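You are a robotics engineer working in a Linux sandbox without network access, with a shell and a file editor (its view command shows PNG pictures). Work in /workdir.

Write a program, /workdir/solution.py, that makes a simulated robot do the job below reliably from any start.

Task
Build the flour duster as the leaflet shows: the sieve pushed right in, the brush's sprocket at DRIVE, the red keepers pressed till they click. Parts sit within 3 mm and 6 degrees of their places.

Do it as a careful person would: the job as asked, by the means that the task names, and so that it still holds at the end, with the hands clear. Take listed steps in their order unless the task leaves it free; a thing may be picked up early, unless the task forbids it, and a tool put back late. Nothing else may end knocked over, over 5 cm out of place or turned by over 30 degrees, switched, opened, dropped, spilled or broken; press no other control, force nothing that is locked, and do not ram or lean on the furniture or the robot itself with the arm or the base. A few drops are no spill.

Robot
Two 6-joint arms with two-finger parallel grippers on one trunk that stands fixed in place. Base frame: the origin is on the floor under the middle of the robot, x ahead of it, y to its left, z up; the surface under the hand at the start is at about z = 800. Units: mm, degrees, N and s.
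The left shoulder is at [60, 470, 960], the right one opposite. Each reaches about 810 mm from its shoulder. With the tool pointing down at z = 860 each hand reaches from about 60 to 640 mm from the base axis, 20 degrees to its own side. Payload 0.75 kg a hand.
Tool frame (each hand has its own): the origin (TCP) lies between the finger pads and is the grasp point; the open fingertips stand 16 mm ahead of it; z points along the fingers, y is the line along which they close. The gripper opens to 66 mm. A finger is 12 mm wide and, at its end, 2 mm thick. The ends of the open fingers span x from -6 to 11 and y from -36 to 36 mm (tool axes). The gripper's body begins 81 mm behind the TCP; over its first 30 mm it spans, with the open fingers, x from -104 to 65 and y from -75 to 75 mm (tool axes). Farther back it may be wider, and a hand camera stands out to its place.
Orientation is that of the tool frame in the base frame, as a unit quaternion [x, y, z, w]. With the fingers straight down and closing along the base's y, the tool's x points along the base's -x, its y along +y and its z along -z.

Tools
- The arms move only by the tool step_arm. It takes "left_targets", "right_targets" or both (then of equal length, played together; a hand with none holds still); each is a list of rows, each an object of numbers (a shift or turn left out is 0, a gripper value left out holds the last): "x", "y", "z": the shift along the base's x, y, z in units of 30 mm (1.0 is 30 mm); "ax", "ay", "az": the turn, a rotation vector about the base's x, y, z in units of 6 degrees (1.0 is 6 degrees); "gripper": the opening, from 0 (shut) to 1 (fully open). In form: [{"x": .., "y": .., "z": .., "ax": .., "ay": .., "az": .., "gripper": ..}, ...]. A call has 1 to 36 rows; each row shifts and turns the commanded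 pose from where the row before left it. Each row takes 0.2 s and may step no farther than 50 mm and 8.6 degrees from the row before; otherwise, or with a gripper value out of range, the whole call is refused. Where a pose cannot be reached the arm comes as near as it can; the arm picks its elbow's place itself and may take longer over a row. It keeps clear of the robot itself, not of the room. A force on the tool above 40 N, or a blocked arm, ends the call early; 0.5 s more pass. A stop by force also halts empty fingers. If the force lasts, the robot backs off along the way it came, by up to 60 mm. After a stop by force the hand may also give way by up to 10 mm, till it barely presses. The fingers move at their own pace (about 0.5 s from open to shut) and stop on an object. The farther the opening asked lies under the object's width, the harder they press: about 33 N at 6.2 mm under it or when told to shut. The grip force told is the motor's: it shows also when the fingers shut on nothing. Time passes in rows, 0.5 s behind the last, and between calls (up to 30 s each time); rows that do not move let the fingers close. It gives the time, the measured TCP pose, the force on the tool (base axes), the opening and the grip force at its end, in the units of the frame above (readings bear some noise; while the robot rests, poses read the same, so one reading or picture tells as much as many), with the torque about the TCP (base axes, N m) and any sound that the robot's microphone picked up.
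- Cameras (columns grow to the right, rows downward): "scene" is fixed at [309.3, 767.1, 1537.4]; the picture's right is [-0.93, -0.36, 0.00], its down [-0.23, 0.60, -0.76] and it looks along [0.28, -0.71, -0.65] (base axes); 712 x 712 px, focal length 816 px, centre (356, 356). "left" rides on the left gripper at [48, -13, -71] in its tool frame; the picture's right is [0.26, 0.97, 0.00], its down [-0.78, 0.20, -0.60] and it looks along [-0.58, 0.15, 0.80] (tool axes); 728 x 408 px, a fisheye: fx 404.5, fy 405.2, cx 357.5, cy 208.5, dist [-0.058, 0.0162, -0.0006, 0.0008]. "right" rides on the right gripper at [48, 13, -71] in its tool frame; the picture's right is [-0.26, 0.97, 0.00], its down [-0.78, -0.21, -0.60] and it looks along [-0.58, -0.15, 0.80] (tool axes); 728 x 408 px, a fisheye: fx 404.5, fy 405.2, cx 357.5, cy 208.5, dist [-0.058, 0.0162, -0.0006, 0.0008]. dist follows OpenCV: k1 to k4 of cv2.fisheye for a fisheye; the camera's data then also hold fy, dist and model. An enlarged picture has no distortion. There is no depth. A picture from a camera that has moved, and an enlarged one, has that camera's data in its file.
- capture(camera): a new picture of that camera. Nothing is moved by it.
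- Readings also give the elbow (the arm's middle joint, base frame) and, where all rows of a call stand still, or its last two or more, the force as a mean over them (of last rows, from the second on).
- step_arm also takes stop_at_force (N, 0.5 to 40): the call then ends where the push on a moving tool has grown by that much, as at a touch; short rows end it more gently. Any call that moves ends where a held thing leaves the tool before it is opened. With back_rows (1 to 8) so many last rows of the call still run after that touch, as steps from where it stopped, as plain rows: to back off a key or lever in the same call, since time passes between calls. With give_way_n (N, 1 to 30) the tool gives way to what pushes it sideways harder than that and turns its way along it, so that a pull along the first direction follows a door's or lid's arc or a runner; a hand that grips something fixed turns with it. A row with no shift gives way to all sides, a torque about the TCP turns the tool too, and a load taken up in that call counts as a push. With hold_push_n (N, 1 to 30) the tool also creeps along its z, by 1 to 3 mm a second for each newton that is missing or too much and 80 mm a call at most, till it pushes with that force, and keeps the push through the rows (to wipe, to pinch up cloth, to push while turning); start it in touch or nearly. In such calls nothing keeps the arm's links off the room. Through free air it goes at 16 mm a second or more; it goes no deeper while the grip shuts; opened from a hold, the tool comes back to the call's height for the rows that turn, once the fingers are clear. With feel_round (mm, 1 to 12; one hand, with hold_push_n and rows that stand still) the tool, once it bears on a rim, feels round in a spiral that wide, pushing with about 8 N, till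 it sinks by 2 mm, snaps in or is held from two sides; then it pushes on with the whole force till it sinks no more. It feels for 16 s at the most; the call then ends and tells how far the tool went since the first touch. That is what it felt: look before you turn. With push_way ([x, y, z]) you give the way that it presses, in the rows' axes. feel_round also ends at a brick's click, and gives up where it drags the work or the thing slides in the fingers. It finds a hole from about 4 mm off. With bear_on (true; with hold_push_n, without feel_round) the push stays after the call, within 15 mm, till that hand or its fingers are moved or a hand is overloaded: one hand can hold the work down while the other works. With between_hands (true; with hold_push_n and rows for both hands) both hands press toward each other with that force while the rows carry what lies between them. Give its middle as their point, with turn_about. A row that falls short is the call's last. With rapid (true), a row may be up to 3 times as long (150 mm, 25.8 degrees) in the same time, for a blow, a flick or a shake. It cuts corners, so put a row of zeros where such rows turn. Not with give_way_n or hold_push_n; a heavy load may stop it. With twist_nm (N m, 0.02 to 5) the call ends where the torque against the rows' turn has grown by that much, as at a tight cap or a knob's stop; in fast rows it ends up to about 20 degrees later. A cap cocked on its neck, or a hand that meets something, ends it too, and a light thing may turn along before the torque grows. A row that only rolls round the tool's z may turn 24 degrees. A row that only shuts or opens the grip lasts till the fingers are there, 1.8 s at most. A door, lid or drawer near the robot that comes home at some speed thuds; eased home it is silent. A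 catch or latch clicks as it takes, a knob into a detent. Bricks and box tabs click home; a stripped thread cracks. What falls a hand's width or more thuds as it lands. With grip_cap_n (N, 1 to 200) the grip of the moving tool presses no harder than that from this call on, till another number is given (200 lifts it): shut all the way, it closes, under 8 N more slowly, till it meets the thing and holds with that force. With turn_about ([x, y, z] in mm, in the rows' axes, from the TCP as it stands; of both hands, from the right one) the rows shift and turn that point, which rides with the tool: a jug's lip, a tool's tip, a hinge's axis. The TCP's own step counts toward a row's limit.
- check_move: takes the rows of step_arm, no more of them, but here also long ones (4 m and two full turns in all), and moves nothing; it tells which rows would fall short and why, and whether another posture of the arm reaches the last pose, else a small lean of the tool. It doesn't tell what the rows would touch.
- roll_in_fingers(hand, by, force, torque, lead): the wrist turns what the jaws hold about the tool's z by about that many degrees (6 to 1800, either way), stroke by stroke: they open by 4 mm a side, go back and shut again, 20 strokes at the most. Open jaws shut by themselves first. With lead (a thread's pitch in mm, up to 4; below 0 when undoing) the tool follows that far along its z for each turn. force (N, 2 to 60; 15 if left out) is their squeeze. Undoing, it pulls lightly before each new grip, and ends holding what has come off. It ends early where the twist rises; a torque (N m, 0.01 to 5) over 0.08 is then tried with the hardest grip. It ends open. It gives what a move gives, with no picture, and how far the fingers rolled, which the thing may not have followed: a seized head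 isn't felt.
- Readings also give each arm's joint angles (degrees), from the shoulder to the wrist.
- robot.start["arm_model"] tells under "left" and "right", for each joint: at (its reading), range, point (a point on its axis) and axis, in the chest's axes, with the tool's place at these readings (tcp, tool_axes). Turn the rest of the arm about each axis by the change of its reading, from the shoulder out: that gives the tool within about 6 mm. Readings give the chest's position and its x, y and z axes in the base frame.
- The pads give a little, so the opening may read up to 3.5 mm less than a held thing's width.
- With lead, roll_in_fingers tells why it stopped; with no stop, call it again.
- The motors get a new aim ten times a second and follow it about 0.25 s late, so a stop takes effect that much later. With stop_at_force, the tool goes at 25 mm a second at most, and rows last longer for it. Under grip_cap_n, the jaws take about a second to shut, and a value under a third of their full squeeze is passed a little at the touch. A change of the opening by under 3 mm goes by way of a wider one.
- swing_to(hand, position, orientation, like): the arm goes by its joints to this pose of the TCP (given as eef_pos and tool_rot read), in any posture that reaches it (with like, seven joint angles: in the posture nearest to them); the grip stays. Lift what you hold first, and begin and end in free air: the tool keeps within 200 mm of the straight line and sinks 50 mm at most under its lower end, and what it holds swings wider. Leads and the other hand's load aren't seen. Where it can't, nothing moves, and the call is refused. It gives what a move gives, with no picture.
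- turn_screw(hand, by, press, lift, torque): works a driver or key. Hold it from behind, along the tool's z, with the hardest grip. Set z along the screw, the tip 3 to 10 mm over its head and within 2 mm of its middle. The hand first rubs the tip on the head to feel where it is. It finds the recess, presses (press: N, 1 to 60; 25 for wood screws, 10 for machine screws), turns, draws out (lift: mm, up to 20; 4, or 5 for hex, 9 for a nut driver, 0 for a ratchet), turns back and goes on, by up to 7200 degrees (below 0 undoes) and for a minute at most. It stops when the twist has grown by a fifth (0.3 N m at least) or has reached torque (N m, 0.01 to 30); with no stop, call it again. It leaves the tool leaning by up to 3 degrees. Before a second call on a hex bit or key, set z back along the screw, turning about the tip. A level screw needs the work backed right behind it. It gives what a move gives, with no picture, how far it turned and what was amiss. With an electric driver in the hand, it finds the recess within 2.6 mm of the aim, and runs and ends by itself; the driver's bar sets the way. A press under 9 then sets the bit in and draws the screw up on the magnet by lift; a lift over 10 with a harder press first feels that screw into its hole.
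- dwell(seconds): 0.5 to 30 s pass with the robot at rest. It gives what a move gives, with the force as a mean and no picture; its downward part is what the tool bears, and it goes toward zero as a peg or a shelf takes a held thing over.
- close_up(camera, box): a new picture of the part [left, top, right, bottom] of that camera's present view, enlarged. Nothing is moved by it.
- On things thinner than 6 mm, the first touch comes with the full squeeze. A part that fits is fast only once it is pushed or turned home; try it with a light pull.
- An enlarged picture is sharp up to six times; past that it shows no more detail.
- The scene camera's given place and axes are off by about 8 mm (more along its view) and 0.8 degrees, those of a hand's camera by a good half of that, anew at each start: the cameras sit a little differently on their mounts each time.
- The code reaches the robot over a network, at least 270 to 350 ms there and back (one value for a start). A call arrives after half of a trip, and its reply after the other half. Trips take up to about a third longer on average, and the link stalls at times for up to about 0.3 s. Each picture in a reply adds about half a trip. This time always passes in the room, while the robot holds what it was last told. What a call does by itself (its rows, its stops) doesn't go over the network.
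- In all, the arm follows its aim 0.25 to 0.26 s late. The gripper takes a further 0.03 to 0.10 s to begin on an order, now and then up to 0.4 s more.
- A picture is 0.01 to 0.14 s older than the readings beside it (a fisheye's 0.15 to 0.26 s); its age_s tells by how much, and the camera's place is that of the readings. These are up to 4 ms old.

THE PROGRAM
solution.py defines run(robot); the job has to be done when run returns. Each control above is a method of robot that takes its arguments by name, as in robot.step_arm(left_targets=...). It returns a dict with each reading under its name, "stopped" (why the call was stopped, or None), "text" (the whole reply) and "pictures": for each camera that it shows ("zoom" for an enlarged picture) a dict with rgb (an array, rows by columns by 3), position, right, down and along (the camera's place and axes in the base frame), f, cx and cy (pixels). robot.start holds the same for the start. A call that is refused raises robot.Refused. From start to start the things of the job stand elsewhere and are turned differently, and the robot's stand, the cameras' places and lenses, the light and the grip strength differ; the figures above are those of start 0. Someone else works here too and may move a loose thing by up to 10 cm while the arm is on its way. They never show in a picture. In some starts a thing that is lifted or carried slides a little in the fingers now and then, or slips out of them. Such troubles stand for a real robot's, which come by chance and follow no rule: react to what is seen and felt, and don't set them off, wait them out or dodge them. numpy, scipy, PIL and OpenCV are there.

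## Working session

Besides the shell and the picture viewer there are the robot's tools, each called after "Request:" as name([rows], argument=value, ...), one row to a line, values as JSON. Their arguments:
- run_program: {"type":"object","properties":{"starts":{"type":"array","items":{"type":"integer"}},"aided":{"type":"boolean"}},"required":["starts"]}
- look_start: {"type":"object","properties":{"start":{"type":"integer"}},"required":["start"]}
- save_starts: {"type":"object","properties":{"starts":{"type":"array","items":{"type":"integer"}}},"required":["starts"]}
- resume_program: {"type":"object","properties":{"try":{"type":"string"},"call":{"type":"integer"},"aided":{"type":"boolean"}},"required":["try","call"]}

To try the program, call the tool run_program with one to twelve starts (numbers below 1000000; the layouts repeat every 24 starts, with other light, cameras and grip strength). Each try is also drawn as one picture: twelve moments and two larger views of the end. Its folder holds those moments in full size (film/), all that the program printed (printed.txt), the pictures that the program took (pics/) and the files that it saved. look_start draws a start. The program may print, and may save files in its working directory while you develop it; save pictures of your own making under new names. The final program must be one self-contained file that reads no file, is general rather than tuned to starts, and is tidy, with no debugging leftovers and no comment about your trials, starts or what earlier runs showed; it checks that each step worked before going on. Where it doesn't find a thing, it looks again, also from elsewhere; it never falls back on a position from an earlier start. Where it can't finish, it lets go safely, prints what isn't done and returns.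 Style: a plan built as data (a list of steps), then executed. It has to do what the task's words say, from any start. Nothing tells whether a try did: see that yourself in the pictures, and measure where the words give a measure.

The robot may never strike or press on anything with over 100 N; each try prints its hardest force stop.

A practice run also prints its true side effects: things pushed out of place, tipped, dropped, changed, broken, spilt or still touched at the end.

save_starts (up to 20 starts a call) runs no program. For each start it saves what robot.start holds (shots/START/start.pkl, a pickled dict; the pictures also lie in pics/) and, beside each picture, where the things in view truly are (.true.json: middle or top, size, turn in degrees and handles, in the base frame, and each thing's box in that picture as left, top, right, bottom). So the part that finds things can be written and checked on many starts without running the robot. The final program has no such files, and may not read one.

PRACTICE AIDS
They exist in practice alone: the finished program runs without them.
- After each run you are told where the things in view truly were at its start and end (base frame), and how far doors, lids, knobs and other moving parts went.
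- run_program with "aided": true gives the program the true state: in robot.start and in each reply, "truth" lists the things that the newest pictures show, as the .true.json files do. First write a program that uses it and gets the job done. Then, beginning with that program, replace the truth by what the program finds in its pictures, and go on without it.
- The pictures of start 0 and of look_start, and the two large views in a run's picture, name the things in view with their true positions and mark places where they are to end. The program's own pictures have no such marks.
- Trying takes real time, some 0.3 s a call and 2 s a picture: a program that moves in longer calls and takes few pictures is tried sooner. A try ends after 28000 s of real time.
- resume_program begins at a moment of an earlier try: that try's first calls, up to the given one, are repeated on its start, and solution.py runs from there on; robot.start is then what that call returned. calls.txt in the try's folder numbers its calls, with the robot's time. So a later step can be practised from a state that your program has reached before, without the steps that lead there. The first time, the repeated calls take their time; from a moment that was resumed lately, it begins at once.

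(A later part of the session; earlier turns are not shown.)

```bash
cd /workdir; sed -n 330,700p src/f_skills.py
```

```text
            for _ in range(2):
                if max(gap(arm.tcp, stretch[-1] @ grip.pose)) > 4:
                    arm.go(stretch[-1] @ grip.pose, pressing=True)
            arm.relax()
        finally:
            self.release(arm, grip.opening)
        self.examine(self.trough)

    def stands_clear_of(self, solids):
        """The nearest stands (x, y, heading) for the trough that keep it well away from these solids."""
        here, ranked = self.trough.pose, []
        others = [thing.solid for thing in self.loose(self.trough) if thing.seat is None] + [(BOARD, T) for T in self.boards]
        for dx, dy in itertools.product(range(-160, 161, 20), repeat=2):
            there = shift(dx, dy) @ here
            if clearance([(OUTLINE, there)], solids, 20) >= 20 and self.inset(apply(there, OUTLINE.corners)).min() > 0:
                crowded = sum(clearance([(OUTLINE, there)], [other], 12) < 12 for other in others)
                ranked.append((np.hypot(dx, dy) + dx / 2 + 150 * crowded, np.r_[there[:2, 3], heading(here[:, 0])]))
        if not ranked:
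            raise Setback('the trough cannot make way')
        return [stand for _, stand in sorted(ranked, key=first)[:3]]

    def in_way(self, thing):
        """Whether a part lies in the trough's way, or would be shut off from the hands by it."""
        if clearance([thing.solid], self.barred_to(thing), 12) < 12:
            return True
        if thing.part not in SMALL:
            return False
        now = self.trough.pose
        self.put(self.trough, self.work)
        shut_off = not self.within_reach(thing)
        self.put(self.trough, now)
        return shut_off and self.within_reach(thing)

    def take_stock(self):
        """Finds what has been lost from sight, and after a setback the trough anew."""
        if self.trough_doubted:
            self.examine(self.trough)
            self.trough_doubted = False
        self.survey(self.things)

    def bring_trough(self):
        """Slides the trough to where both hands reach it, after clearing its way and the room before its front."""
        self.take_stock()
        middle = np.array(WORK) + X * max(128 - self.inset(np.array(WORK)), 0)
        goals = [middle + (dx, dy, 0) for dx in (0, -10, 15) for dy in (0, -30, -15, 15, 30)]
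        for _ in range(16):
            path = self.haul_path(goals)
            self.work, goals = path[-1], [np.r_[path[-1][:2, 3], WORK[2]]]
            self.reserved = [(OUTLINE, T) for T in path[::-2]] + [(FOREGROUND, self.work)]
            held = [arm.load for arm in self.arms if arm.load]
            in_way = [thing for thing in self.loose(self.trough) if thing.seat is None and self.in_way(thing)]
            if held or in_way:
                thing = (held or sorted(in_way, key=lambda thing: thing.pose[0, 3]))[0]
                if not held:
                    self.examine(thing)
                if held or self.in_way(thing):
                    self.put_aside(thing, self.fitting_of(thing))
            elif self.trough.near(self.work, 14, 7):
                self.work = self.trough.pose
                return
            else:
                self.slide_trough(path)
        raise Setback('the trough does not come')

    def keep_trough(self):
        """Brings the trough back if it has got away from its stand."""
        self.take_stock()
        if not self.trough.near(self.work, 35, 12):
            self.bring_trough()

    # ---- fitting

    def view_of_trough(self, camera, thing, fitting, shoves=(0,)):
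        """A picture of a thing at the trough, in which the trough is measured and then counts as hiding it.
        shoves: how far the trough may have been pushed back."""
        mouth = self.trough.pose @ shift(fitting.seat[0, 3], 0, 70)
        points = np.vstack([around(mouth[:3, 3], thing.part.solid.radius + 30), corners_of([thing.solid])])
        picture = self.picture(camera, points, thing, self.trough)
        hiders = picture.hiders
        picture.hiders = hiders + [thing.solid]
        T, edges = best_of(close_fit(TROUGH.solid, picture, levelled(self.trough.pose) @ shift(y=shove),
                                     (2.5, 2.5, 1, 0.25, 0.25, 1.5 if shove else 0.7), mouth) for shove in shoves)
        if edges < 0.25:
            raise Setback('the trough is not where it was')
        self.put(self.trough, T)
        picture.hiders = hiders + [self.trough.solid]
        return picture

    def tool_at(self, arm, fitting, twin, offset):
        return self.trough.pose @ shift(*offset) @ fitting.seat @ twin @ inverse(arm.hold)

    def watch(self, arms, thing, distance, rays=()):
        """Takes a hand's camera to where it sees most of a thing at the trough, from another side than these rays."""
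        mouth = apply(self.trough.pose, (0, 0, 60))
        place = thing.middle if thing.part.solid.radius < 50 else (thing.middle + mouth) / 2
        ranked = []
        for rank, (arm, T) in enumerate(itertools.islice(self.viewpoints(self.trough, arms, place, distance, 75), 40)):
            eye, hiders = apply(T @ arm.fix, arm.lens.camera[:3, 3]), hand_at(T, WIDE)[:2]
            hiders += self.other(arm).solids()[:3] if self.other(arm).load else []
            cost = rank / 8 + sum(12 * max(unit(place - eye) @ self.trough.pose[:3, :3] @ ray, 0) ** 4 for ray in rays)
            for weight, (solid, S), others in ((14, thing.solid, [self.trough.solid]), (5, self.trough.solid, [])):
                points = apply(S, solid.points[solid.edges_seen(apply(inverse(S), eye), 100)])
                seen = arm.lens.shows(arm.lens.project(apply(inverse(T @ arm.fix), points)), 10)
                for hider, H in hiders + others:
                    seen &= ~hider.hides(apply(inverse(H), points), apply(inverse(H), eye), 1)
                cost -= weight * seen.mean()
            ranked.append((cost, arm, T))
        for _, arm, T in sorted(ranked, key=first):
            if self.gets_past(arm, T):
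                self.travel(arm, T, WIDE)
                return arm
        raise Setback('no hand finds a place to look from')

    def sighting(self, thing, camera):
        """The thing's pose and the direction in which it is seen, in the trough's frame."""
        return Sighting(inverse(self.trough.pose) @ thing.pose, unit(thing.middle - camera.eye) @ self.trough.pose[:3, :3])

    def line_up(self, arm, fitting, twin):
        """Holds a part before its place and measures both in the same pictures. Gives the camera."""
        thing, camera = arm.load, arm
        doubt = (2.5, 2.5, 2.5, 1.5, 4, 1.5) if fitting.watched else (1.5, 0.6, 1.5, 1.5, 4, 1.5)
        for _ in range(3):
            hover, sightings = self.tool_at(arm, fitting, twin, fitting.hover), []
            self.travel(arm, hover)
            thing.pose = arm.tcp @ arm.hold
            for _ in range(max(fitting.watched, 1)):
                if fitting.watched:
                    camera = self.watch([self.other(arm)], thing, 290, [ray for _, ray in sightings])
                if not self.measure_hold(arm, self.view_of_trough(camera, thing, fitting), doubt):
                    raise Setback('the %s cannot be made out in the fingers' % thing.name)
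                sightings.append(self.sighting(thing, camera))
            arm.hold = inverse(arm.tcp) @ thing.part.tidy(self.trough.pose @ fused(sightings))
            if (not self.enters(fitting, twin, Grip(inverse(arm.hold), arm.width + 1.3, 0, 0), -1.5 * bool(fitting.watched))
                    or arm.strain(self.tool_at(arm, fitting, twin, fitting.ready)) == np.inf):
                raise Setback('the %s has shifted in the fingers' % thing.name)
            if max(gap(hover, self.tool_at(arm, fitting, twin, fitting.hover))) < 14:
                return camera
        raise Setback('the %s does not lie still in the fingers' % thing.name)

    def enter(self, arm, fitting, twin, camera):
        """Puts the part's tip into its place; if it bears on the rim, it feels its way in."""
        thing, way = arm.load, -self.trough.pose[:3, :3] @ fitting.out
        ready = self.tool_at(arm, fitting, twin, fitting.ready)

        def lag():
            return arm.miss(self.tool_at(arm, fitting, twin, fitting.inside[-1])) @ way

        arm.home_in(ready, way, self.trough.pose[:3, :3], fitting.slack)
        try:
            start = shift(*way * (arm.miss(ready) @ way)) @ arm.tcp
            path = [shift(*self.trough.pose[:3, :3] @ np.subtract(at, fitting.ready)) @ start for at in fitting.inside]
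            arm.go(*path, pace=5, pressing=True)
            if thing.part is SIEVE:
                thing.pose = arm.tcp @ arm.hold
                self.view_of_trough(camera, thing, fitting, (0, 8, 16, 24, 32))
            elif 5 < lag() < 10:
                arm.go(path[-1], pace=5, pressing=True)
            if lag() > 6 and thing.part in SMALL:
                arm.feel_in(way)
            if lag() > 6:
                raise Setback('the %s does not go in' % thing.name)
        except Setback:
            arm.relax()
            arm.go(shift(*way * (arm.miss(ready) @ way - 15)) @ arm.tcp, pace=6)
            raise

    def press_home(self, arm, fitting, twin):
        """Pushes on, harder each time, till the part is home or clicks, and lets go."""
        thing, way = arm.load, -self.trough.pose[:3, :3] @ fitting.out
        home, seated = (self.tool_at(arm, fitting, twin, at) for at in (fitting.home, (0, 0, 0)))
        home = shift(*way * (arm.miss(home) @ way)) @ arm.tcp
        with contextlib.suppress(Setback):
            for _ in range(5 if thing.part is KEEPER else 3):
                arm.go(home, pace=5, pressing=True)
                if self.clicked() if thing.part is KEEPER else min(arm.miss(seated) @ way, arm.miss(home) @ way) < 1.8:
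                    break
            arm.relax(keep=thing.part is KEEPER)
        self.leave(arm, fitting, twin)
        if thing.part is KEEPER:
            thing.latched, self.link.heard = self.clicked(), []

    def lay_in(self, arm, fitting, twin):
        """Lines a part up over its place, takes it straight down as far as is safe, and lets it sink in."""
        ready, axes = self.tool_at(arm, fitting, twin, fitting.ready), self.trough.pose[:3, :3]
        for _ in range(3):
            if arm.home_in(ready, -Z, axes, fitting.slack):
                for at in fitting.inside:
                    arm.go(shift(z=min(arm.miss(self.tool_at(arm, fitting, twin, at))[2], 0)) @ arm.tcp, pace=4)
                if not fitting.inside or (np.abs(arm.miss(ready) @ axes)[:2] < 1.4).all():
                    return self.leave(arm, fitting, twin)
                arm.go(shift(z=22) @ arm.tcp)
        raise Setback('the %s cannot be held steady over its place' % arm.load.name)

    def leave(self, arm, fitting, twin):
        """Lets go of a part that is in."""
        if arm.emptied:
            raise Setback('the %s has slipped out of the fingers' % arm.load.name)
        arm.load.seat = fitting.seat @ twin
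        self.release(arm, arm.width + fitting.spare, 50)
        self.put(self.trough, self.trough.pose)

    def clicked(self):
        return self.link.heard[-1:] in (['snap'], ['click'])

    def listen(self):
        """After a pop no keeper counts as clicked in any more."""
        for thing in self.things:
            thing.latched &= 'pop' not in self.link.heard
        self.link.heard = []

    def inspect(self, thing, fitting, camera):
        """Measures a fitted part. Gives a sighting, if it is there."""
        picture = self.view_of_trough(camera, thing, fitting, (0, 8, 16) if thing.part is SIEVE else (0,))
        solid, seated = thing.solid
        about = pose(self.trough.pose[:3, :3], thing.middle)
        doubt = np.r_[1.5 + 2.5 * np.abs(fitting.out), 3.5, 1.5, 1.5]
        T, edges = best_of(close_fit(solid, picture, shift(*about[:3, :3] @ fitting.out * short) @ seated, doubt, about)
                           for short in (0, 4, 9, 16))
        thing.pose = thing.part.tidy(T)
        return [self.sighting(thing, camera)] if edges > 0.28 else []

    def insert(self, fitting):
        """Takes a part, if need be by way of the table, and puts it in. Gives the camera that sees it there."""
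        spare = [thing for thing in self.things if thing.part is fitting.part and thing.seat is None]
        thing = max(spare, key=lambda thing: (bool(self.holder(thing)), self.within_reach(thing), thing.pose[1, 3]))
        self.listen()
        for _ in range(5):
            self.keep_trough()
            holder = self.holder(thing)
            if not holder:
                self.examine(thing)
            move = None if holder and holder.setbacks > 1 else self.move_in(thing, fitting)
            if move:
                arm, grip, twin = move
                if not holder:
                    self.take(thing, arm, grip)
                    self.lift(arm)
                camera = self.line_up(arm, fitting, twin)
                if thing.part in LAID:
                    self.lay_in(arm, fitting, twin)
                else:
                    self.enter(arm, fitting, twin, camera)
                    self.press_home(arm, fitting, twin)
                return camera
            self.put_aside(thing, fitting)
        raise Setback('the %s cannot be brought into a good grip' % thing.name)

    def press_again(self, thing, fitting):
        """Grips a fitted part anew and presses it home; a keeper is eased out first, so that it clicks again."""
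        twin = inverse(fitting.seat) @ thing.seat
        for arm, grip, _ in self.moves(thing, np.array([self.trough.pose @ thing.seat]), np.zeros(1), 0.5):
            if self.enters(fitting, twin, grip):
                self.listen()
                self.take(thing, arm, grip)
                if thing.part is KEEPER:
                    arm.go(shift(z=5) @ arm.tcp, pace=5)
                self.press_home(arm, fitting, twin)
                return
        raise Setback('no hand can press the %s home' % thing.name)

    def centre_brush(self, thing, fitting):
        """Takes the brush by its sprocket and slides it along till its shoulders are between the bearings."""
        moves = self.moves(thing, np.array([self.trough.pose @ thing.seat]), np.zeros(1), 3, SPROCKET_GRIPS)
        if not moves:
            raise Setback('no hand reaches the sprocket')
        arm, grip, _ = moves[0]
        seen = inverse(self.trough.pose) @ thing.pose
        self.travel(arm, thing.pose @ grip.pose @ shift(z=-BEFORE), grip.opening)
        self.view_of_trough(arm, thing, fitting)
        thing.pose = self.trough.pose @ seen
        self.close_on(thing, arm, grip)
        along = self.trough.pose[:3, 0] * -np.sign(seen[0, 3])
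        goal = shift(*along * abs(seen[0, 3])) @ arm.tcp
        for _ in range(4):
            if arm.miss(goal) @ along > 0.7:
                arm.go(goal, pace=2, pressing=True)
        self.leave(arm, fitting._replace(spare=12), np.eye(4))

    def occupant(self, fitting):
        return next((thing for thing in self.things if thing.seat is not None and gap(thing.seat, fitting.seat)[0] < 1), None)

    def fit(self, fitting):
        """Puts a part in, unless it is there already, and makes sure that it sits."""
        self.keep_trough()
        camera = None if self.occupant(fitting) else self.insert(fitting)
        thing = self.occupant(fitting)
        for _ in range(3):
            short, aside = self.verdict(thing, fitting, camera)
            self.listen()
            if short < 1.8 and aside < 2.5 and (thing.latched or thing.part is not KEEPER):
                thing.pose = self.trough.pose @ thing.seat
                return
            if thing.part is BRUSH and short < 15 and aside < 12:
                self.centre_brush(thing, fitting)
            elif aside < 2.5 and thing.part not in LAID:
                self.press_again(thing, fitting)
            else:
                thing.seat = None
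                break
            camera = None
        if thing.part is not BRUSH:
            thing.seat = None
        raise Setback('the %s does not sit in its place' % thing.name)

    def verdict(self, thing, fitting, camera):
        """A fitted part's misfit; a bad one is borne out by a look from another side."""
        sightings, rays, short, aside = [], [], 0, np.inf
        while len(sightings) <= max(fitting.watched, 1) and len(rays) < 4 and (short > 1.8 or aside > 2.5):
            camera = camera or self.watch(self.arms, thing, 150 + 1.2 * thing.part.solid.radius, rays)
            sightings += self.inspect(thing, fitting, camera)
            rays, camera = rays + [self.sighting(thing, camera).ray], None
            if len(sightings) >= max(fitting.watched, 1):
                short, aside = self.misfit(thing, fitting, fused(sightings))
        return short, aside

    def secure(self, keepers, lid):
        """If a keeper has popped out since it clicked: the lid off, the keepers in again, the lid on."""
        self.listen()
        self.take_stock()
        if not all(self.occupant(fitting) and self.occupant(fitting).latched for fitting in keepers):
            cover = next(thing for thing in self.things if thing.part is lid.part)
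            if cover.seat is not None or self.holder(cover) or gap(cover.pose, self.trough.pose @ lid.seat)[0] < 40:
                cover.seat = None
                if not self.holder(cover):
                    self.examine(cover)
                self.put_aside(cover, lid)
            for fitting in keepers:
                self.fit(fitting)
        if not self.occupant(lid):
            self.fit(lid)
            self.listen()
        if not all(self.occupant(fitting).latched for fitting in keepers):
            raise Setback('a keeper has popped out')

    def misfit(self, thing, fitting, T):
        """How far a part at T in the trough stands short of its seat, and how far it is off otherwise."""
        solid, thing.pose = thing.part.solid, self.trough.pose @ T
        miss = apply(T, solid.middle) - apply(thing.seat, solid.middle)
        askew = angle_between(T[:3, 0], thing.seat[:3, 0]) if thing.part.round else gap(T, thing.seat)[1]
        return miss @ fitting.out, max(norm(np.cross(miss, fitting.out)), askew / 1.6)

    def recover(self):
        """After a setback: notes what is still in the fingers."""
        self.trough_doubted = True
        for arm in self.arms:
            with contextlib.suppress(Setback):
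                arm.send([{'x': 0.0}])
                if arm.load and arm.emptied:
                    arm.load.pose, arm.load = None, None
                elif arm.load:
                    arm.load.pose, arm.setbacks = arm.tcp @ arm.hold, arm.setbacks + 1

    def give_up(self):
        """Sets down what the hands hold and takes them away."""
        for _ in range(3):
            try:
                for arm in self.arms:
                    if arm.load:
                        self.put_aside(arm.load, None)
                return self.stand_clear()
            except TROUBLES:
                self.recover()
```

```bash
cd /workdir; cat src/e_world.py
```

```text
from d_arm import *
# ---------------------------------------------------------------- what is where, and how the hands get there

SURE = 1.3


class Thing:
    """A part on the table. seat is its pose in the trough once it is fitted."""

    def __init__(self, name, part):
        self.name, self.part, self.pose, self.seat, self.latched = name, part, None, None, False
        self.misses, self.rested = collections.Counter(), []

    def cost(self, grip):
        """How unwelcome a grip is, the more so where its like has missed before."""
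        return grip.cost + 6 * self.misses[grip.width]

    def near(self, T, distance, angle):
        return any(gap(self.pose @ twin, T)[0] < distance and gap(self.pose @ twin, T)[1] < angle for twin in self.part.twins)

    @property
    def middle(self):
        return apply(self.pose, self.part.solid.middle)

    @property
    def solid(self):
        return self.part.solid, self.pose


def around(place, radius):
    return place + radius * np.vstack([np.eye(3), -np.eye(3), unit(box(-1, 1, -1, 1, -1, 1))])


class World:
    def __init__(self, robot):
        self.link = Link(robot)
        self.scene = SceneCamera(self.link)
        self.arms = self.left, self.right = Arm(self.link, 'left', 1), Arm(self.link, 'right', -1)
        self.trough = Thing('trough', TROUGH)
        self.things = [self.trough] + [Thing(name, part) for name, part in (
            ('lid', LID), ('sieve', SIEVE), ('brush', BRUSH), ('keeper', KEEPER), ('keeper', KEEPER),
            ('bearing', BEARING), ('bearing', BEARING))]
        self.boards, self.fence, self.fingertips, self.front, self.room = [], [], {}, None, None

    # ---- room to move

    def other(self, arm):
        return self.right if arm is self.left else self.left

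    def loose(self, *but):
        """The things that are known and in no hand."""
        return [thing for thing in self.things if thing.pose is not None and thing not in but
                and all(arm.load is not thing for arm in self.arms)]

    def obstacles(self, *but):
        return [thing.solid for thing in self.loose(*but)] + [(BOARD, T) for T in self.boards]

    def inset(self, points):
        """How far points lie in from the table's near edge."""
        return (points[..., :2] - self.room[:2, 3]) @ self.room[:2, 0] + 10

    def free_at(self, points, solids):
        """How far points lie from these solids and from the table's near edge, seen from above."""
        def cells(places):
            return np.clip((places[..., :2] + 1000) / 4, 0, 499).astype(np.int32)

        free = np.ones((500, 500), np.uint8)
        for solid, T in solids:
            for piece in solid.pieces:
                cv2.fillConvexPoly(free, cv2.convexHull(cells(apply(T, piece))), 0)
        at = cells(points)
        return np.minimum(4 * cv2.distanceTransform(free, cv2.DIST_L2, 5)[at[..., 1], at[..., 0]], self.inset(points))

    def put(self, thing, T):
        """Notes where a thing is; what is fitted goes with the trough."""
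        thing.pose = T
        if thing is self.trough:
            self.front = -T[:3, 1]
            for fitted in self.things:
                if fitted.seat is not None:
                    fitted.pose = T @ fitted.seat

    def sweep(self, arm, start, goal, opening):
        """Tool poses on the way to a goal by the joints, swung out as far as it takes to pass the other arm."""
        begin, end, other = arm.backward(start, 0), arm.backward(goal), self.other(arm)
        distance, angle = gap(start, goal)
        ranked = []
        for swing in (0, 8, 16, 26, 38):
            rows = int(max(distance / 33, angle / 7, np.abs(end - begin).max() / 8) + swing / 2) + 1
            course = np.linspace(begin, end, 2 * rows + 1)
            course[:, 0] += arm.sign * swing * np.minimum(4 * (0.5 - np.abs(np.linspace(-0.5, 0.5, len(course)))), 1)
            poses = [arm.forward(q) for q in course]
            nearby = other.bulk(other.tcp) + self.fence * bool(swing)
            crowding = np.mean([22 - max(clearance(arm.bulk(T, opening), nearby, 22), 0) for T in poses])
            ranked.append((crowding + swing / 100, poses))
            if crowding == 0 or distance < 60 and angle < 20:
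                break
        return min(ranked, key=first)[1]

    def route(self, arm, start, goal, opening):
        """The lowest way to a pose that keeps clear of everything: up, across and down."""
        sweep = self.sweep(arm, start, goal, opening)
        corners = corners_of(arm.solids(np.eye(4), opening))
        obstacles = [thing.solid for thing in self.loose()] + [(BOARD_WITH_RESTS, T) for T in self.boards] + self.fence
        for height in (18, 45, 62, 85, 110, 135, 170)[gap(start, goal)[0] > 60:]:
            path = [arm.forward(arm.backward(shift(z=max(TABLE + height - apply(T, corners)[:, 2].min(), 0)) @ T))
                    for T in sweep]
            if all(clearance(arm.solids(T, opening), obstacles, 12) >= 12 for T in path):
                break
        rise = straight([start, path[0]], 25) + [path[0]] if gap(start, path[0])[0] > 3 else []
        fall = [path[-1]] + straight([path[-1], goal], 20) if gap(path[-1], goal)[0] > 3 else []
        return rise + path[2::2] + fall

    def gets_past(self, arm, goal):
        """Whether a free hand gets to a pose, and home from there, past the other arm with its load."""
        other = self.other(arm)
        busy = other.bulk(other.tcp)
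        least = min(clearance(arm.bulk(arm.tcp, WIDE), busy) - 3, 12)
        return not other.load or all(clearance(arm.bulk(T, WIDE), busy) >= least for ends in ((arm.tcp, goal), (goal, arm.home))
                                     for T in self.route(arm, *ends, WIDE))

    def travel(self, arm, goal, opening=None, beside_other=False):
        if not beside_other:
            self.park(self.other(arm))
        arm.follow(self.route(arm, arm.tcp, goal, max(opening or 0, arm.width)), opening)

    def park(self, arm):
        if gap(arm.tcp, arm.home)[0] > 40 and not arm.load:
            self.travel(arm, arm.home, beside_other=True)

    def stand_clear(self):
        for arm in self.arms:
            self.park(arm)

    def viewpoints(self, thing, arms, place=None, distance=None, turn_by=50):
        """Tool poses from which a hand's camera sees the thing, the nearest and easiest first, as (arm, pose)."""
        place = thing.middle if place is None else place
        distance = distance or 150 + 1.05 * thing.part.solid.radius
        ranked = []
        for arm, farther in itertools.product(arms, (0, 90, 180)):
            lens = arm.fix @ arm.lens.camera
            target = lens[:3, 3] + (distance + farther) * unit(lens[:3, 2] - 0.22 * lens[:3, 1])
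            rotations = [aimed(heading(place - arm.shoulder) + azimuth, tilt, roll) for azimuth, tilt, roll in itertools.product(
                np.arange(-turn_by, turn_by + 1, 25), (-10, 5, 20, 35), (-45, 0, 45))]
            poses = np.array([pose(R, place - R @ target) for R in rotations])
            costs = arm.strain(poses) + np.linalg.norm(poses[:, :3, 3] - arm.tcp[:3, 3], axis=1) / 300 + farther / 9
            costs += np.abs(poses[:, 2, :3] @ unit(target - lens[:3, 3]) + 0.77) * 6
            ranked += [(cost, arm, T) for cost, T in zip(costs, poses) if cost < np.inf and T[0, 3] > 200]
        hiders = [other.solid for other in self.loose(thing) if thing.seat is None or other is not self.trough]
        for _, arm, T in sorted(ranked, key=first):
            eye, other = apply(T, arm.lens.camera[:3, 3]), self.other(arm)
            busy = other.bulk(other.tcp if other.load else other.home)
            hidden = any(solid.hides(apply(inverse(S), [place]), apply(inverse(S), eye), 6)[0]
                         for solid, S in (busy[2:3] if thing is self.trough else hiders))
            if (not hidden and corners_of(arm.solids(T))[:, 2].min() > TABLE + 35
                    and clearance(arm.solids(T, WIDE), self.obstacles() + self.fence, 25) >= 25
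                    and clearance(arm.bulk(T, WIDE), busy, 35) >= 35):
                yield arm, T

    # ---- seeing

    def picture(self, camera, points, *of):
        """A picture of some things, in which the hands and the other things count as hiding them."""
        picture = camera.zoom(points)
        picture.hiders = [thing.solid for thing in self.loose(*of)
                          if angle_between(thing.middle - camera.eye, points.mean(0) - camera.eye) < 50]
        for arm in self.arms:
            if arm is camera or gap(arm.tcp, arm.home)[0] > 40:
                picture.hiders += [entry for entry in arm.solids()[:3 if arm.load in of else 4] if entry[0] is not PALM]
            if arm is camera and arm.load not in of:
                for solid, T in arm.solids()[:2]:
                    picture.cover(solid.pieces[:1], T)
        return picture

    def spot(self, thing, camera, place, span):
        """Looks for a thing within span of a place. Gives the rating and the pose."""
        picture = self.picture(camera, around(place, thing.part.solid.radius * 0.9 + span), thing)
        score, T = recognise(thing.part, picture, place, span)
        return score, thing.part.tidy(T)

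    def grounded(self, part, T, eye):
        """A pose seen from afar, slid along the view till the part rests on the table or on a board."""
        ray = T[:3, 3] - eye
        on_board = any(np.abs(apply(inverse(board), T[:3, 3])[:2]).max() < 131 for board in self.boards)
        return pose(None, ray * (TABLE + 8 * on_board - apply(T, part.solid.corners)[:, 2].min()) / ray[2]) @ T

    def overviews(self):
        """The scene camera, then the hand cameras from above the table."""
        self.stand_clear()
        yield self.scene
        for y, x, tilt in ((200, 330, 0), (-200, 330, 0), (-380, 400, 5), (400, 400, 5), (60, 300, -20), (380, 270, -25),
                           (-300, 270, -25), (130, 480, 10), (-130, 480, 10)):
            arm = self.left if y > 0 else self.right
            if not arm.load:
                self.travel(arm, pose(aimed(0, tilt), (x, y, 1050)))
                yield arm

    def leads(self, thing, picture):
        """Places in a picture where the thing may be, the likeliest first."""
        part = thing.part
        if part is TROUGH:
            places = [np.array([x, y, TABLE + 46.0]) for x in (420, 540, 660) for y in (-120, 0, 120)]
            found = [search(part, picture, place, 70, part.rotations[:30])[0] for place in places
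                     if picture.shows(picture.project(place))]
        else:
            taken = [picture.project(other.middle) for other in self.loose() if other.part is part]
            found = [search(part, picture, place, 50 if part.solid.radius > 50 else 10, part.rotations[::2])[0]
                     for place in blobs(part, picture)[:12]
                     if all(norm(picture.project(place) - at) > 18 * picture.scale(place) for at in taken)]
        return [apply(T, part.solid.middle) for _, T in sorted(found, key=first, reverse=True)[:3]]

    def survey(self, things):
        """Finds those of these things whose place is not known."""
        cameras = self.overviews()
        while missing := [thing for thing in things if thing.pose is None]:
            camera = next(cameras, None)
            if camera is None:
                raise Setback('the %s is nowhere to be seen' % missing[0].name)
            picture = camera.whole()
            for thing in missing:
                for place in self.leads(thing, picture):
                    score, T = self.spot(thing, camera, place, 0.25 * thing.part.solid.radius + 8)
                    T = self.stood(T, camera.eye) if thing is self.trough else self.grounded(thing.part, T, camera.eye)
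                    if score > SURE and all(norm(T[:3, 3] - other.pose[:3, 3]) > 20
                                            for other in self.loose() if other.part is thing.part):
                        self.put(thing, T)
                        break

    def examine(self, thing):
        """Takes a close look at a thing with a hand's camera; if it is gone, it is sought anew."""
        for _ in range(3):
            self.survey([thing])
            tried = []
            for arm, T in self.viewpoints(thing, [arm for arm in self.arms if not arm.load]):
                if all(gap(T, earlier)[1] > 35 for earlier in tried) and self.gets_past(arm, T):
                    tried.append(T)
                    self.travel(arm, T, WIDE)
                    score, found = self.spot(thing, arm, thing.middle, 30)
                    if score > SURE or score > 0.9 and thing.near(found, 12, 5):
                        return self.put(thing, self.stood(found, arm.eye) if thing is self.trough else found)
                    if len(tried) == 2 or score < 0.9:
                        break
            thing.pose = None
        raise Setback('the %s cannot be made out' % thing.name)

    def stood(self, T, eye):
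        """The trough's pose level on the table, its front on the side where it is known to be."""
        ray = apply(T, TROUGH.solid.middle) - eye
        middle = eye + ray * (TABLE + TROUGH.solid.middle[2] - eye[2]) / ray[2]
        T = flat(middle[0], middle[1], TABLE, heading(T[:, 0]))
        return T @ HALF_TURN if self.front is not None and T[:3, 1] @ self.front > 0 else T

    # ---- calibration

    def align_camera(self, arm):
        """Measures where a hand's camera sits, from its open fingers seen against the wall."""
        for tilt in (62, 75, 50):
            self.travel(arm, pose(aimed(0, tilt), (380, 200 * arm.sign, 1080)), WIDE, beside_other=True)
            picture = arm.zoom(apply(arm.tcp, FINGER_EDGES.points))
            T, score = free_fit(FINGER_EDGES, picture, arm.tcp, (3, 3, 0.3, 0.3))
            if score > 0.5:
                arm.fix = inverse(T) @ arm.tcp @ arm.fix
                self.fingertips[arm.name] = apply(inverse(arm.fix), PAD)
                return
        raise Setback('the %s fingers cannot be made out' % arm.name)

    def measure_arms(self):
        """Looks at the trough from many sides to learn how far joints and cameras are off."""
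        self.survey([self.trough])
        sightings, votes = [], 0

        def note(camera, span):
            score, T = self.spot(self.trough, camera, self.trough.middle, span)
            if score < 1.15:
                return 0
            same = gap(T, self.trough.pose)[1] < 90
            sightings.append((camera, camera.joints, inverse(camera.carrier @ camera.fix) @ (T if same else T @ HALF_TURN)))
            if self.calibrate(sightings) > 2.5:
                self.trough.pose = None
                raise Setback('the views of the trough disagree')
            return 1 if same else -1

        votes += note(self.scene, 30)
        for arm in self.arms:
            easy = (T for _, T in self.viewpoints(self.trough, [arm], turn_by=75) if arm.strain(T) < 5)
            views = list(itertools.islice(easy, 36))
            if not views:
                raise Setback('the %s hand finds no place to look from' % arm.name)
            joints, taken, good = arm.backward(np.array(views)) * (2, 1, 1, 1, 1, 0.5), [0], 0
            while good < 4 and len(taken) < 9:
                self.travel(arm, views[taken[-1]])
                vote = note(arm, 40 if good else 70)
                votes, good = votes + vote, good + abs(vote)
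                taken.append(np.linalg.norm(joints[:, None] - joints[taken], axis=2).min(1).argmax())
            if good < 4:
                self.trough.pose = None
                raise Setback('the trough is not where it was')
        if votes < 0:
            self.put(self.trough, self.trough.pose @ HALF_TURN)

    def calibrate(self, sightings):
        """Chooses the joint offsets, the cameras' fixes and the trough's pose that explain the
        sightings best. Gives the misfit that is left, in standard errors."""
        cameras, start = [*self.arms, self.scene], self.trough.pose
        doubts = np.r_[np.tile([1.5, 0.4, 0.4, 3, 1.5, 2.5], 2), np.tile([5, 5, 5, 0.25, 0.25, 0.25], 2),
                       10, 10, 18, 0.8, 0.8, 0.8, 200, 200, 30]

        def misfits(values):
            values = values * doubts
            self.left.offsets, self.right.offsets = values[:6], values[6:12]
            for camera, fix in zip(cameras, values[12:30].reshape(3, 6)):
                camera.fix = nudge(np.eye(4), fix)
            self.put(self.trough, start @ flat(*values[30:32], 0, values[32]))
            rows = []
            for camera, joints, seen in sightings:
                carrier = camera.carrier if joints is None else camera.forward(joints + camera.offsets)
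                expected = inverse(carrier @ camera.fix) @ self.trough.pose
                ray = apply(seen, TROUGH.solid.middle) - camera.lens.camera[:3, 3]
                miss = apply(expected, TROUGH.solid.middle) - apply(seen, TROUGH.solid.middle)
                depth = miss @ unit(ray)
                rows.append(np.r_[(miss - depth * unit(ray)) / (0.001 * norm(ray)), depth / (0.004 * norm(ray)),
                                  rotvec(inverse(seen) @ expected) / 0.25])
            rows += [(apply(arm.fix, self.fingertips[arm.name]) - PAD) / 0.15 for arm in self.arms]
            return np.concatenate(rows)

        def all_misfits(values):
            return np.r_[misfits(values), values]

        values = least_squares(all_misfits, np.zeros(33), max_nfev=6).x
        values = least_squares(all_misfits, values, loss='soft_l1', f_scale=1.5, max_nfev=10).x
        return float(np.sqrt(np.mean(misfits(values) ** 2)))

    def find_parts(self):
        """Finds the boards, all parts and the table's corner, by which the stores on the table go."""
        self.stand_clear()
        self.room = table_in(self.scene.whole())
        for camera in self.overviews():
            seen = boards_in(camera.whole())
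            self.boards += [T for T in seen if all(gap(T, known)[0] > 150 for known in self.boards)]
            if len(self.boards) > 1:
                break
        else:
            raise Setback('the boards are nowhere to be seen')
        if self.room is None:
            self.room = shift(*max(self.boards, key=lambda T: T[1, 3])[:3, 3] - LEFT_BOARD)
        self.fence = [(STORES, self.room)]
        self.survey(self.things)
```

```bash
cd /workdir; cat src/d_arm.py; cat src/b_models.py
```

```text
from c_vision import *
# ---------------------------------------------------------------- cameras and arms

UPPER, FORE, WRIST = np.array([59.55, 0, 300]), 300.0, 199.7
LOWEST, HIGHEST = np.array([-150, -95, 33, -110, 14, -168]), np.array([150, 66, 160, 110, 121, 168])
PLAY = np.array([0.14, 0.7, 0.36, 0.13, 0.17, 0.13])
SIDESTEP = np.array([0.5, 0, 0, -0.6, 0, 0.6])
HAND_CORNERS = np.vstack([FINGERS[0].corners + (0, 8, 0), FINGERS[1].corners - (0, 8, 0), PALM.corners])


class Setback(Exception):
    """Something went otherwise than planned."""


TROUBLES = (Setback, ArithmeticError, LookupError, TypeError, ValueError)


class Link:
    """The robot's controls. It notes the sounds of keepers that click in or pop out."""

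    def __init__(self, robot):
        self.robot, self.start, self.heard = robot, robot.start, []

    def call(self, control, **arguments):
        try:
            reply = getattr(self.robot, control)(**arguments)
        except self.robot.Refused as refusal:
            raise Setback('%s was refused: %s' % (control, refusal)) from None
        self.heard += re.findall('snap|click|pop', str(reply.get('heard', '')))
        return reply


def aimed(azimuth, tilt, roll=0.0):
    """The rotation of a tool that points down, tilted towards an azimuth."""
    return rot(Z * azimuth) @ rot(Y * (180 - tilt)) @ rot(Z * roll)


def sunk(T):
    """How far a hand at T must rise to stand clear of the table."""
    return np.maximum(TABLE + 0.6 - (T[..., 2, :3] @ HAND_CORNERS.T).min(-1) - T[..., 2, 3], 0)


def camera_pose(data):
    axes = np.array([data['right'], data['down'], data['along']]).T
    return pose(Rotation.from_matrix(axes).as_matrix(), data['position'])


class Camera:
    """A camera on its carrier. fix is how far it sits from where it is said to be."""

    def __init__(self, link, name):
        self.link, self.name, self.fix = link, name, np.eye(4)
        data = link.start['pictures'][name]
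        self.lens = Picture(data, inverse(self.reading) @ camera_pose(data))

    @property
    def eye(self):
        return apply(self.carrier @ self.fix, self.lens.camera[:3, 3])

    def develop(self, data):
        return Picture(data, self.carrier @ self.fix @ inverse(self.reading) @ camera_pose(data))

    def whole(self):
        return self.develop(self.link.call('capture', camera=self.name)['pictures'][self.name])

    def zoom(self, points):
        """A picture that shows these points as large as it can."""
        size = self.lens.size
        pixels = np.clip(self.lens.project(apply(inverse(self.carrier @ self.fix), points)), 0, size)
        half = np.minimum(max(np.ptp(pixels, axis=0).max() / 2, 60), size / 2)
        if half[0] > 260:
            return self.whole()
        middle = np.clip((pixels.min(0) + pixels.max(0)) / 2, half, size - half)
        frame = [int(v) for v in (*(middle - half), *(middle + half))]
        return self.develop(self.link.call('close_up', camera=self.name, box=frame)['pictures']['zoom'])


class SceneCamera(Camera):
    def __init__(self, link):
        self.carrier = self.reading = camera_pose(link.start['pictures']['scene'])
        self.joints = None
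        super().__init__(link, 'scene')


class Arm(Camera):
    """An arm with its hand and camera. offsets is how far its joints stand from their readings,
    play how far their aims lead them against friction, and push how much farther to press."""

    def __init__(self, link, name, sign):
        self.name, self.sign = name, sign
        self.shoulder = np.array(link.start['chest position']) + (60, 470 * sign, 0)
        self.offsets, self.play, self.push = np.zeros((3, 6))
        self.home = pose(aimed(0, 0), (150, 260 * sign, 1060))
        self.load, self.hold, self.gripped, self.setbacks = None, None, 0.0, 0
        self.read(link.start)
        super().__init__(link, name)

    def read(self, reply):
        self.reading = pose(Rotation.from_quat(reply[self.name + '_tool_rot']).as_matrix(), reply[self.name + '_eef_pos'])
        self.joints = self.backward(self.reading, 0)
        self.width = reply[self.name + '_width']
        self.reply = reply

    @property
    def tcp(self):
        return self.forward(self.joints + self.offsets)

    carrier = tcp

    @property
    def emptied(self):
        return self.width < min(1.5, self.gripped / 2)

    def solids(self, T=None, opening=None):
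        """The hand and what it holds, with the tool at T."""
        T = self.tcp if T is None else T
        load = [(self.load.part.solid, T @ self.hold)] if self.load else []
        return hand_at(T, self.width if opening is None else opening) + load

    def bulk(self, T, opening=None):
        """The hand, what it holds and the forearm, with the tool at T."""
        q = self.backward(T)
        forearm = pose(rot(Z * q[0]) @ rot(Y * (q[1] + q[2])), apply(T, -Z * WRIST))
        return self.solids(T, opening) + [(FOREARM, forearm)]

    def forward(self, q):
        upper = rot(Z * q[0]) @ rot(Y * q[1])
        fore = upper @ rot(Y * q[2])
        R = fore @ rot(Z * q[3]) @ rot(Y * q[4]) @ rot(Z * q[5])
        return pose(R, self.shoulder + upper @ UPPER + fore[:, 2] * FORE + R[:, 2] * WRIST)

    def backward(self, T, least_bend=21):
        """The joint angles for poses; one that is out of reach is drawn in till the elbow is a little bent."""
        x, y, z = T[..., :3, 0], T[..., :3, 1], T[..., :3, 2]
        wrist = T[..., :3, 3] - z * WRIST - self.shoulder
        upper, crook, height = norm(UPPER), np.arctan2(UPPER[0], UPPER[2]), wrist[..., 2]
        farthest = upper ** 2 + FORE ** 2 + 2 * upper * FORE * np.cos(np.radians(least_bend))
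        out = np.minimum(np.hypot(wrist[..., 0], wrist[..., 1]), np.sqrt(np.maximum(farthest - height ** 2, 1)))
        bend = np.arccos(np.clip((out ** 2 + height ** 2 - upper ** 2 - FORE ** 2) / (2 * upper * FORE), -1, 1))
        swing = np.arctan2(wrist[..., 1], wrist[..., 0])
        pitch = np.arctan2(out, height) - np.arctan2(FORE * np.sin(bend), upper + FORE * np.cos(bend)) + bend
        c, s, cp, sp = np.cos(swing), np.sin(swing), np.cos(pitch), np.sin(pitch)

        def in_forearm(v):
            ahead = v[..., 0] * c + v[..., 1] * s
            return ahead * cp - v[..., 2] * sp, v[..., 1] * c - v[..., 0] * s, ahead * sp + v[..., 2] * cp

        zx, zy, zz = in_forearm(z)
        return np.degrees(np.stack([swing, pitch - bend - crook, bend + crook, np.arctan2(zy, zx), np.arccos(np.clip(zz, -1, 1)),
                                    np.arctan2(in_forearm(y)[2], -in_forearm(x)[2])], -1))

    def strain(self, T):
        """How awkward tool poses are; infinite beyond a joint's range or with the hand in the table."""
        q = self.backward(T, 0) - self.offsets
        tilt = np.degrees(np.arccos(np.clip(-T[..., 2, 2], -1, 1)))
        cost = sum((np.maximum(beyond, 0) / scale) ** 2 for beyond, scale in (
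            (75 - q[..., 2], 22), (46 - q[..., 2], 5), (q[..., 2] - 135, 15), (np.abs(q[..., 3]), 60),
            (np.abs(q[..., 4] - 68) - 38, 10), (np.abs(q[..., 5]), 130), (tilt, 45)))
        return np.where(((q > LOWEST) & (q < HIGHEST)).all(-1) & (sunk(T) < 0.1), cost, np.inf)

    def send(self, rows, **options):
        for start in range(0, len(rows), 36):
            self.read(self.link.call('step_arm', **{self.name + '_targets': rows[start:start + 36]}, **options))
            trouble = self.reply['stopped'] or next((self.reply[key] for key in self.reply if 'out of reach' in key), None)
            if trouble:
                self.play, self.push = np.zeros((2, 6))
                raise Setback('the %s arm did not get there: %s' % (self.name, trouble))

    def follow(self, path, opening=None, pressing=False, learning=None, play=0.0):
        """Goes through tool poses, a row each, with the aim led ahead of each moving joint by its play.
        While it is pressing, what each move falls short by is added to the push; else the next move makes
        up for a share of it, which is learning if that is given. A stretched arm goes slowly."""
        course = np.vstack([self.joints, self.backward(np.array(path)) - self.offsets])
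        aim, rows = self.forward(self.joints + self.play + self.push), []
        self.push = self.push * pressing
        for before, target in zip(course, course[1:]):
            play = np.clip(play + 8 * (target - before), -PLAY, PLAY)
            last, aim = aim, self.forward(target + play + self.push)
            step = np.r_[(aim[:3, 3] - last[:3, 3]) / 30, rotvec(aim @ inverse(last)) / 6]
            haste = np.abs(target - before)[:3].max() * 7 / np.clip(min(before[2], target[2]) - 18, 8, 82)
            count = int(max(norm(step[:3]) / 1.6, norm(step[3:]) / 1.4, haste)) + 1
            rows += [dict(zip(('x', 'y', 'z', 'ax', 'ay', 'az'), map(float, step / count))) for _ in range(count)]
        if opening is not None and abs(opening - self.width) > 3:
            rows[0]['gripper'] = opening / WIDE
        self.send(rows + [{'x': 0.0}])
        lead = play + course[-1] - self.joints
        self.play = np.clip(lead, -PLAY, PLAY)
        if pressing:
            self.push += lead - self.play
        else:
            driven = (course[-1] - course[-3:][0]) * np.sign(play) > 0.4
            self.play += (learning or 0.7 * driven) * (play - self.play)

    def go(self, *poses, pace=12.0, **options):
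        """Goes straight from pose to pose, pace millimetres a row."""
        self.follow(straight([self.tcp, *poses], pace), **options)

    def miss(self, T):
        """What the fingertips have yet to go to reach T."""
        return apply(T, TIP) - apply(self.tcp, TIP)

    def reach(self, T, near, tries=3):
        """Corrects till the fingertips are near T or bear on something; along the fingers twice as much will do."""
        for _ in range(tries):
            bearing = -T[:3, 2] @ self.reply[self.name + '_contact_force'] > 16 and self.miss(T) @ T[:3, 2] > 0
            if not bearing and (norm(self.miss(T) @ T[:3, :3] * (1, 1, 0.5)) > near or gap(self.tcp, T)[1] > 1.5):
                self.go(T)

    def home_in(self, T, way, axes, slack):
        """Comes in to T again and again from one side, so that friction acts alike and the miss is taken out,
        till that is within slack along these axes. Gives whether it got there."""
        side = self.forward(self.backward(shift(*-9 * way) @ T) + SIDESTEP)
        for count in range(14):
            path = straight([self.tcp, side], 12) + [side, blend(side, T, 0.5), T]
            self.follow(path, learning=0.25 + 0.6 / (1 + count))
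            if (np.abs(self.miss(T) @ axes) < np.array(slack) * (1 + 0.06 * count)).all():
                return True
        return False

    def feel_in(self, way):
        """Feels round with what is held till it sinks in."""
        self.relax()
        with contextlib.suppress(Setback):
            self.send([{'x': 0.0}] * 2, hold_push_n=8, feel_round=4, push_way=list(map(float, way)))
        self.play = np.zeros(6)

    def relax(self, keep=False):
        """Takes back what the aim leads by, or all of it but the play."""
        self.follow([self.tcp], play=self.play * keep)

    def jaws(self, opening):
        self.send([{'gripper': min(opening / WIDE, 1.0)}])


def straight(poses, pace):
    path = []
    for A, B in zip(poses, poses[1:]):
        distance, angle = gap(A, B)
        count = int(max(distance, 5 * angle) / pace) + 1
        path += [blend(A, B, (k + 1) / count) for k in range(count)]
    return path
from a_geometry import *
# ---------------------------------------------------------------- the hand and the parts

Grip = collections.namedtuple('Grip', 'pose width opening cost')
PAD, TIP = np.array([2.2, 0, 11]), np.array([2.2, 0, 16])
WIDE = 66.0

WEDGE = np.vstack([box(-2.83, 7.2, 0, 1.53, 16, 16), box(-20.1, 16.06, 4.99, 22.94, -30, -30)])[::2]
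KNUCKLE = np.vstack([WEDGE[4:], box(-31, 25, 6, 26, -76, -53)])
FINGERS = [Solid([WEDGE * (1, side, 1), KNUCKLE * (1, side, 1)], step=3) for side in (1, -1)]
PALM = Solid([box(-104, 65, -75, 75, -200, -81), box(-35, 35, -75, 75, -81, -76), box(32, 60, -32, 32, -81, -68)], step=12)
SLIM_PALM = Solid([box(-36, 36, -75, 75, -110, -30), box(-104, 0, -28, 28, -160, -85), box(0, 65, -30, 30, -105, -68),
                   rod(-240, -110, 36, 8)[:, ::-1]], step=12)
FOREARM = Solid([box(-50, 50, -50, 50, -300, 50)], step=15)
FINGER_EDGES = Solid(mirrored([WEDGE + (0, WIDE / 2, 0)], Y), step=1).only(lambda points: points[:, 2] > -24)
BOARD = Solid([box(-131, 131, -131, 131, 0, 8)], step=8)
BOARD_WITH_RESTS = Solid([box(-131, 131, -131, 131, 0, 36)], step=8)
LEFT_BOARD = (390, 857, 0)
STORES = Solid([box(377, 690, 1113, 1357, 0, 243), box(250, 377, 1097, 1197, 0, 70)], step=30)


def hand_at(T, opening):
    return [(FINGERS[0], T @ shift(y=opening / 2)), (FINGERS[1], T @ shift(y=-opening / 2)), (PALM, T)]


def grips(places, closing, width, tilts, cost=0.0, down=-Z, spare=16):
    """Tool poses in a part's frame: the pads at a place, tilted about the line along which they close."""
    found = []
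    for place, y, tilt in itertools.product(places, (closing, -closing), tilts):
        z = rot(closing * tilt) @ down
        R = np.array([np.cross(y, z), y, z]).T
        found.append(Grip(pose(R, place - R @ PAD), width, min(width + spare, WIDE), cost))
    return found


def turns(rests, step, upto=360):
    return [rot(Z * yaw) @ R for R in rests for yaw in np.arange(0, upto, step)]


class Part:
    """A kind of part: its shape and look, how it can lie and how it can be gripped."""

    def __init__(self, pieces, colours, area, rotations, grips, step=2.0, twins=(), lookalikes=(), rests=(), round_=False):
        self.solid = Solid(pieces, colours, step)
        self.colour = next((c for c in self.solid.colours if c), None)
        self.coloured = {colour: [p for p, c in zip(pieces, self.solid.colours) if c == colour]
                         for colour in self.solid.colours if colour}
        self.area, self.rotations, self.grips, self.round = area, rotations, grips, round_
        self.twins = [np.eye(4), *twins]
        self.lookalikes = [pose(R, self.solid.middle - R @ self.solid.middle) for R in lookalikes]
        self.rests = [np.eye(3), *rests]

    def tidy(self, T):
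        """The same pose without the roll that a round part does not show."""
        if not self.round:
            return T
        side = unit(np.cross(Z, T[:3, 0]))
        return pose(np.array([T[:3, 0], side, np.cross(T[:3, 0], side)]).T, T[:3, 3])


def slider(top):
    """The flanges and core that bearings and keepers share, chamfered at the foot."""
    flange = prism(1, -16, 16, [(7.6, 0), (5.7, 0), (4.4, 1.3), (4.4, top), (7.6, top)])
    core = prism(0, -4.4, 4.4, [(side * y, z) for side in (1, -1) for y, z in ((10.3, 0), (11.6, 1.3), (11.6, top))])
    return mirrored([flange], X) + [core]


UPRIGHT, HALF_TURN = np.eye(3), turn(Z, 180)
LYING = [rot(Y * 90), rot(X * 90)]
ANY_WAY = (turns([UPRIGHT, rot(X * 180)] + [rot(axis * 20) for axis in (X, -X, Y, -Y)], 15, 180) + turns(LYING, 15))
ALL_ROUND = np.arange(-180, 180, 7.5)
ASLANT = [tilt for tilt in ALL_ROUND if 29 < abs(tilt) % 180 < 151]
FROM_ABOVE = np.arange(-52.5, 53, 7.5)

TROUGH = Part(
    mirrored([box(90, 98, 12, 31, 42.3, 88)], X, Y)
    + mirrored([box(88, 120, -60, 60, 5, 10), box(90, 98, -31, 31, 10, 42.3), box(85, 90, -28, 28, 27.4, 29.8),
                box(85, 90, -28, 28, 33.2, 34.8), prism(2, 24.7, 36.2, [(90, -31), (98, -31), (98, -52), (94, -52)])], X)
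    + [box(-90, 90, 28, 31, 22.7, 88), box(-90, 90, -31, -28, 37, 88),
       prism(0, -90, 90, [(-28, 27), (-28, 29.8), (-37, 29.8), (-52.5, 26.3), (-52, 23.5)])],
    None, 0, turns([UPRIGHT], 6),
    grips([(x, 0, 79) for x in (-40, 0, 40)], Y, 62, FROM_ABOVE)
    + grips([(x, y, 79) for x in (-35, 0, 35) for y in (-29.5, 29.5)], Y, 3, FROM_ABOVE, 2, spare=20)
    + grips([(x, y, 79) for x in (-66, 66) for y in (-29.5, 29.5)], Y, 3, FROM_ABOVE, 3, spare=20)
    + grips([(x, y, 79) for x in (-94, 94) for y in (-20, 20)], X, 8, FROM_ABOVE, 4),
    lookalikes=[rot(Z * 180)])

SIEVE = Part(
    [prism(2, 0.5, 3.2, [(side * x, y) for side in (1, -1) for x, y in ((89, -7.3), (89, 47.5), (86, 51.3))]),
     box(-85.8, 85.8, -10.3, -7.3, 0.5, 11.9), box(-15.8, 15.8, -51.2, -10.3, 1.1, 12.6)],
    [None, None, 'blue'], 1600, turns([UPRIGHT], 7.5),
    grips([(0, y, 9) for y in (-38, -28)], X, 32, FROM_ABOVE)
    + grips([(x, -8.8, 12) for x in (-72, -45, 45, 72)], Y, 3, FROM_ABOVE, 8, spare=14))

BEARING = Part(
    slider(10) + mirrored([box(4.4, 7.6, 6.46, 16, 10, 18.2)], X, Y)
    + mirrored([prism(0, -4.4, 4.4, [(4.33, 10), (11.6, 10), (11.6, 18.2), (6.33, 18.2), (4.33, 15.5)])], Y),
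    'white', 550, ANY_WAY,
    grips([(0, 0, 7.5)], X, 15.2, ALL_ROUND) + grips([(0, 0, 9.3)], X, 15.2, ALL_ROUND, 1)
    + grips([(0, 0, 9.3)], Y, 32, ASLANT, 2) + grips([(-7, 0, 9.3), (7, 0, 9.3)], Y, 32, ASLANT, 7)
    + grips([(0, 0, 15)], X, 15.2, FROM_ABOVE, 7) + grips([(0, 0, 15)], Y, 32, FROM_ABOVE, 7),
    1.0, [HALF_TURN], [rot(X * 180), rot(Y * 180)], LYING)

KEEPER = Part(
    slider(27), 'red', 900, ANY_WAY,
    grips([(0, 0, 22.5)], X, 15.2, FROM_ABOVE) + grips([(0, 0, 13.5)], X, 15.2, ALL_ROUND, 1)
    + grips([(0, 0, 13.5)], Y, 32, ASLANT, 2) + grips([(-7, 0, 13.5), (7, 0, 13.5)], Y, 32, ASLANT, 7)
    + grips([(0, 0, 19)], Y, 32, FROM_ABOVE, 7),
    1.0, [HALF_TURN], [rot(X * 180), rot(X * 90), rot(X * -90)], LYING)

BRUSH = Part(
    [rod(-70, 70, 20.6), rod(-84.1, 84.1, 7), rod(-106.8, 116.2, 4), rod(107.5, 111, 17)],
    ['tan', None, None, 'gold'], 5700, turns([UPRIGHT], 7.5),
    [grip for roll in (0, -20, 20, -40, 40)
     for grip in grips([(0, 0, 0)], rot(X * roll) @ Y, 41.2, FROM_ABOVE, abs(roll) / 10, rot(X * roll) @ -Z, 20)],
    lookalikes=[rot(Z * 180)], round_=True)

SPROCKET_GRIPS = grips([(109.3, 0, 1)], Y, 34, FROM_ABOVE, spare=14)

LID = Part(
    [box(-99, 99, -32, 32, 8, 11), bevelled(1.5, -27, 27, -6.8, 6.8, 10, 32),
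     np.vstack([box(-85.6, 85.6, -27.4, 27.4, 2.4, 8), box(-83.2, 83.2, -25, 25, 0, 0)[::2]])],
    'blue', 10000, turns([UPRIGHT], 7.5, 180),
    grips([(0, 0, 19.5)], Y, 13.6, FROM_ABOVE, spare=20) + grips([(x, 0, 20) for x in (-16, 16)], Y, 13.6, FROM_ABOVE, 2)
    + grips([(0, 0, 19.5)], X, 54, FROM_ABOVE, 2) + grips([(0, 0, 22)], X, 54, FROM_ABOVE, 4),
    twins=[HALF_TURN])

SMALL, LAID = (BEARING, KEEPER), (BRUSH, LID)
```

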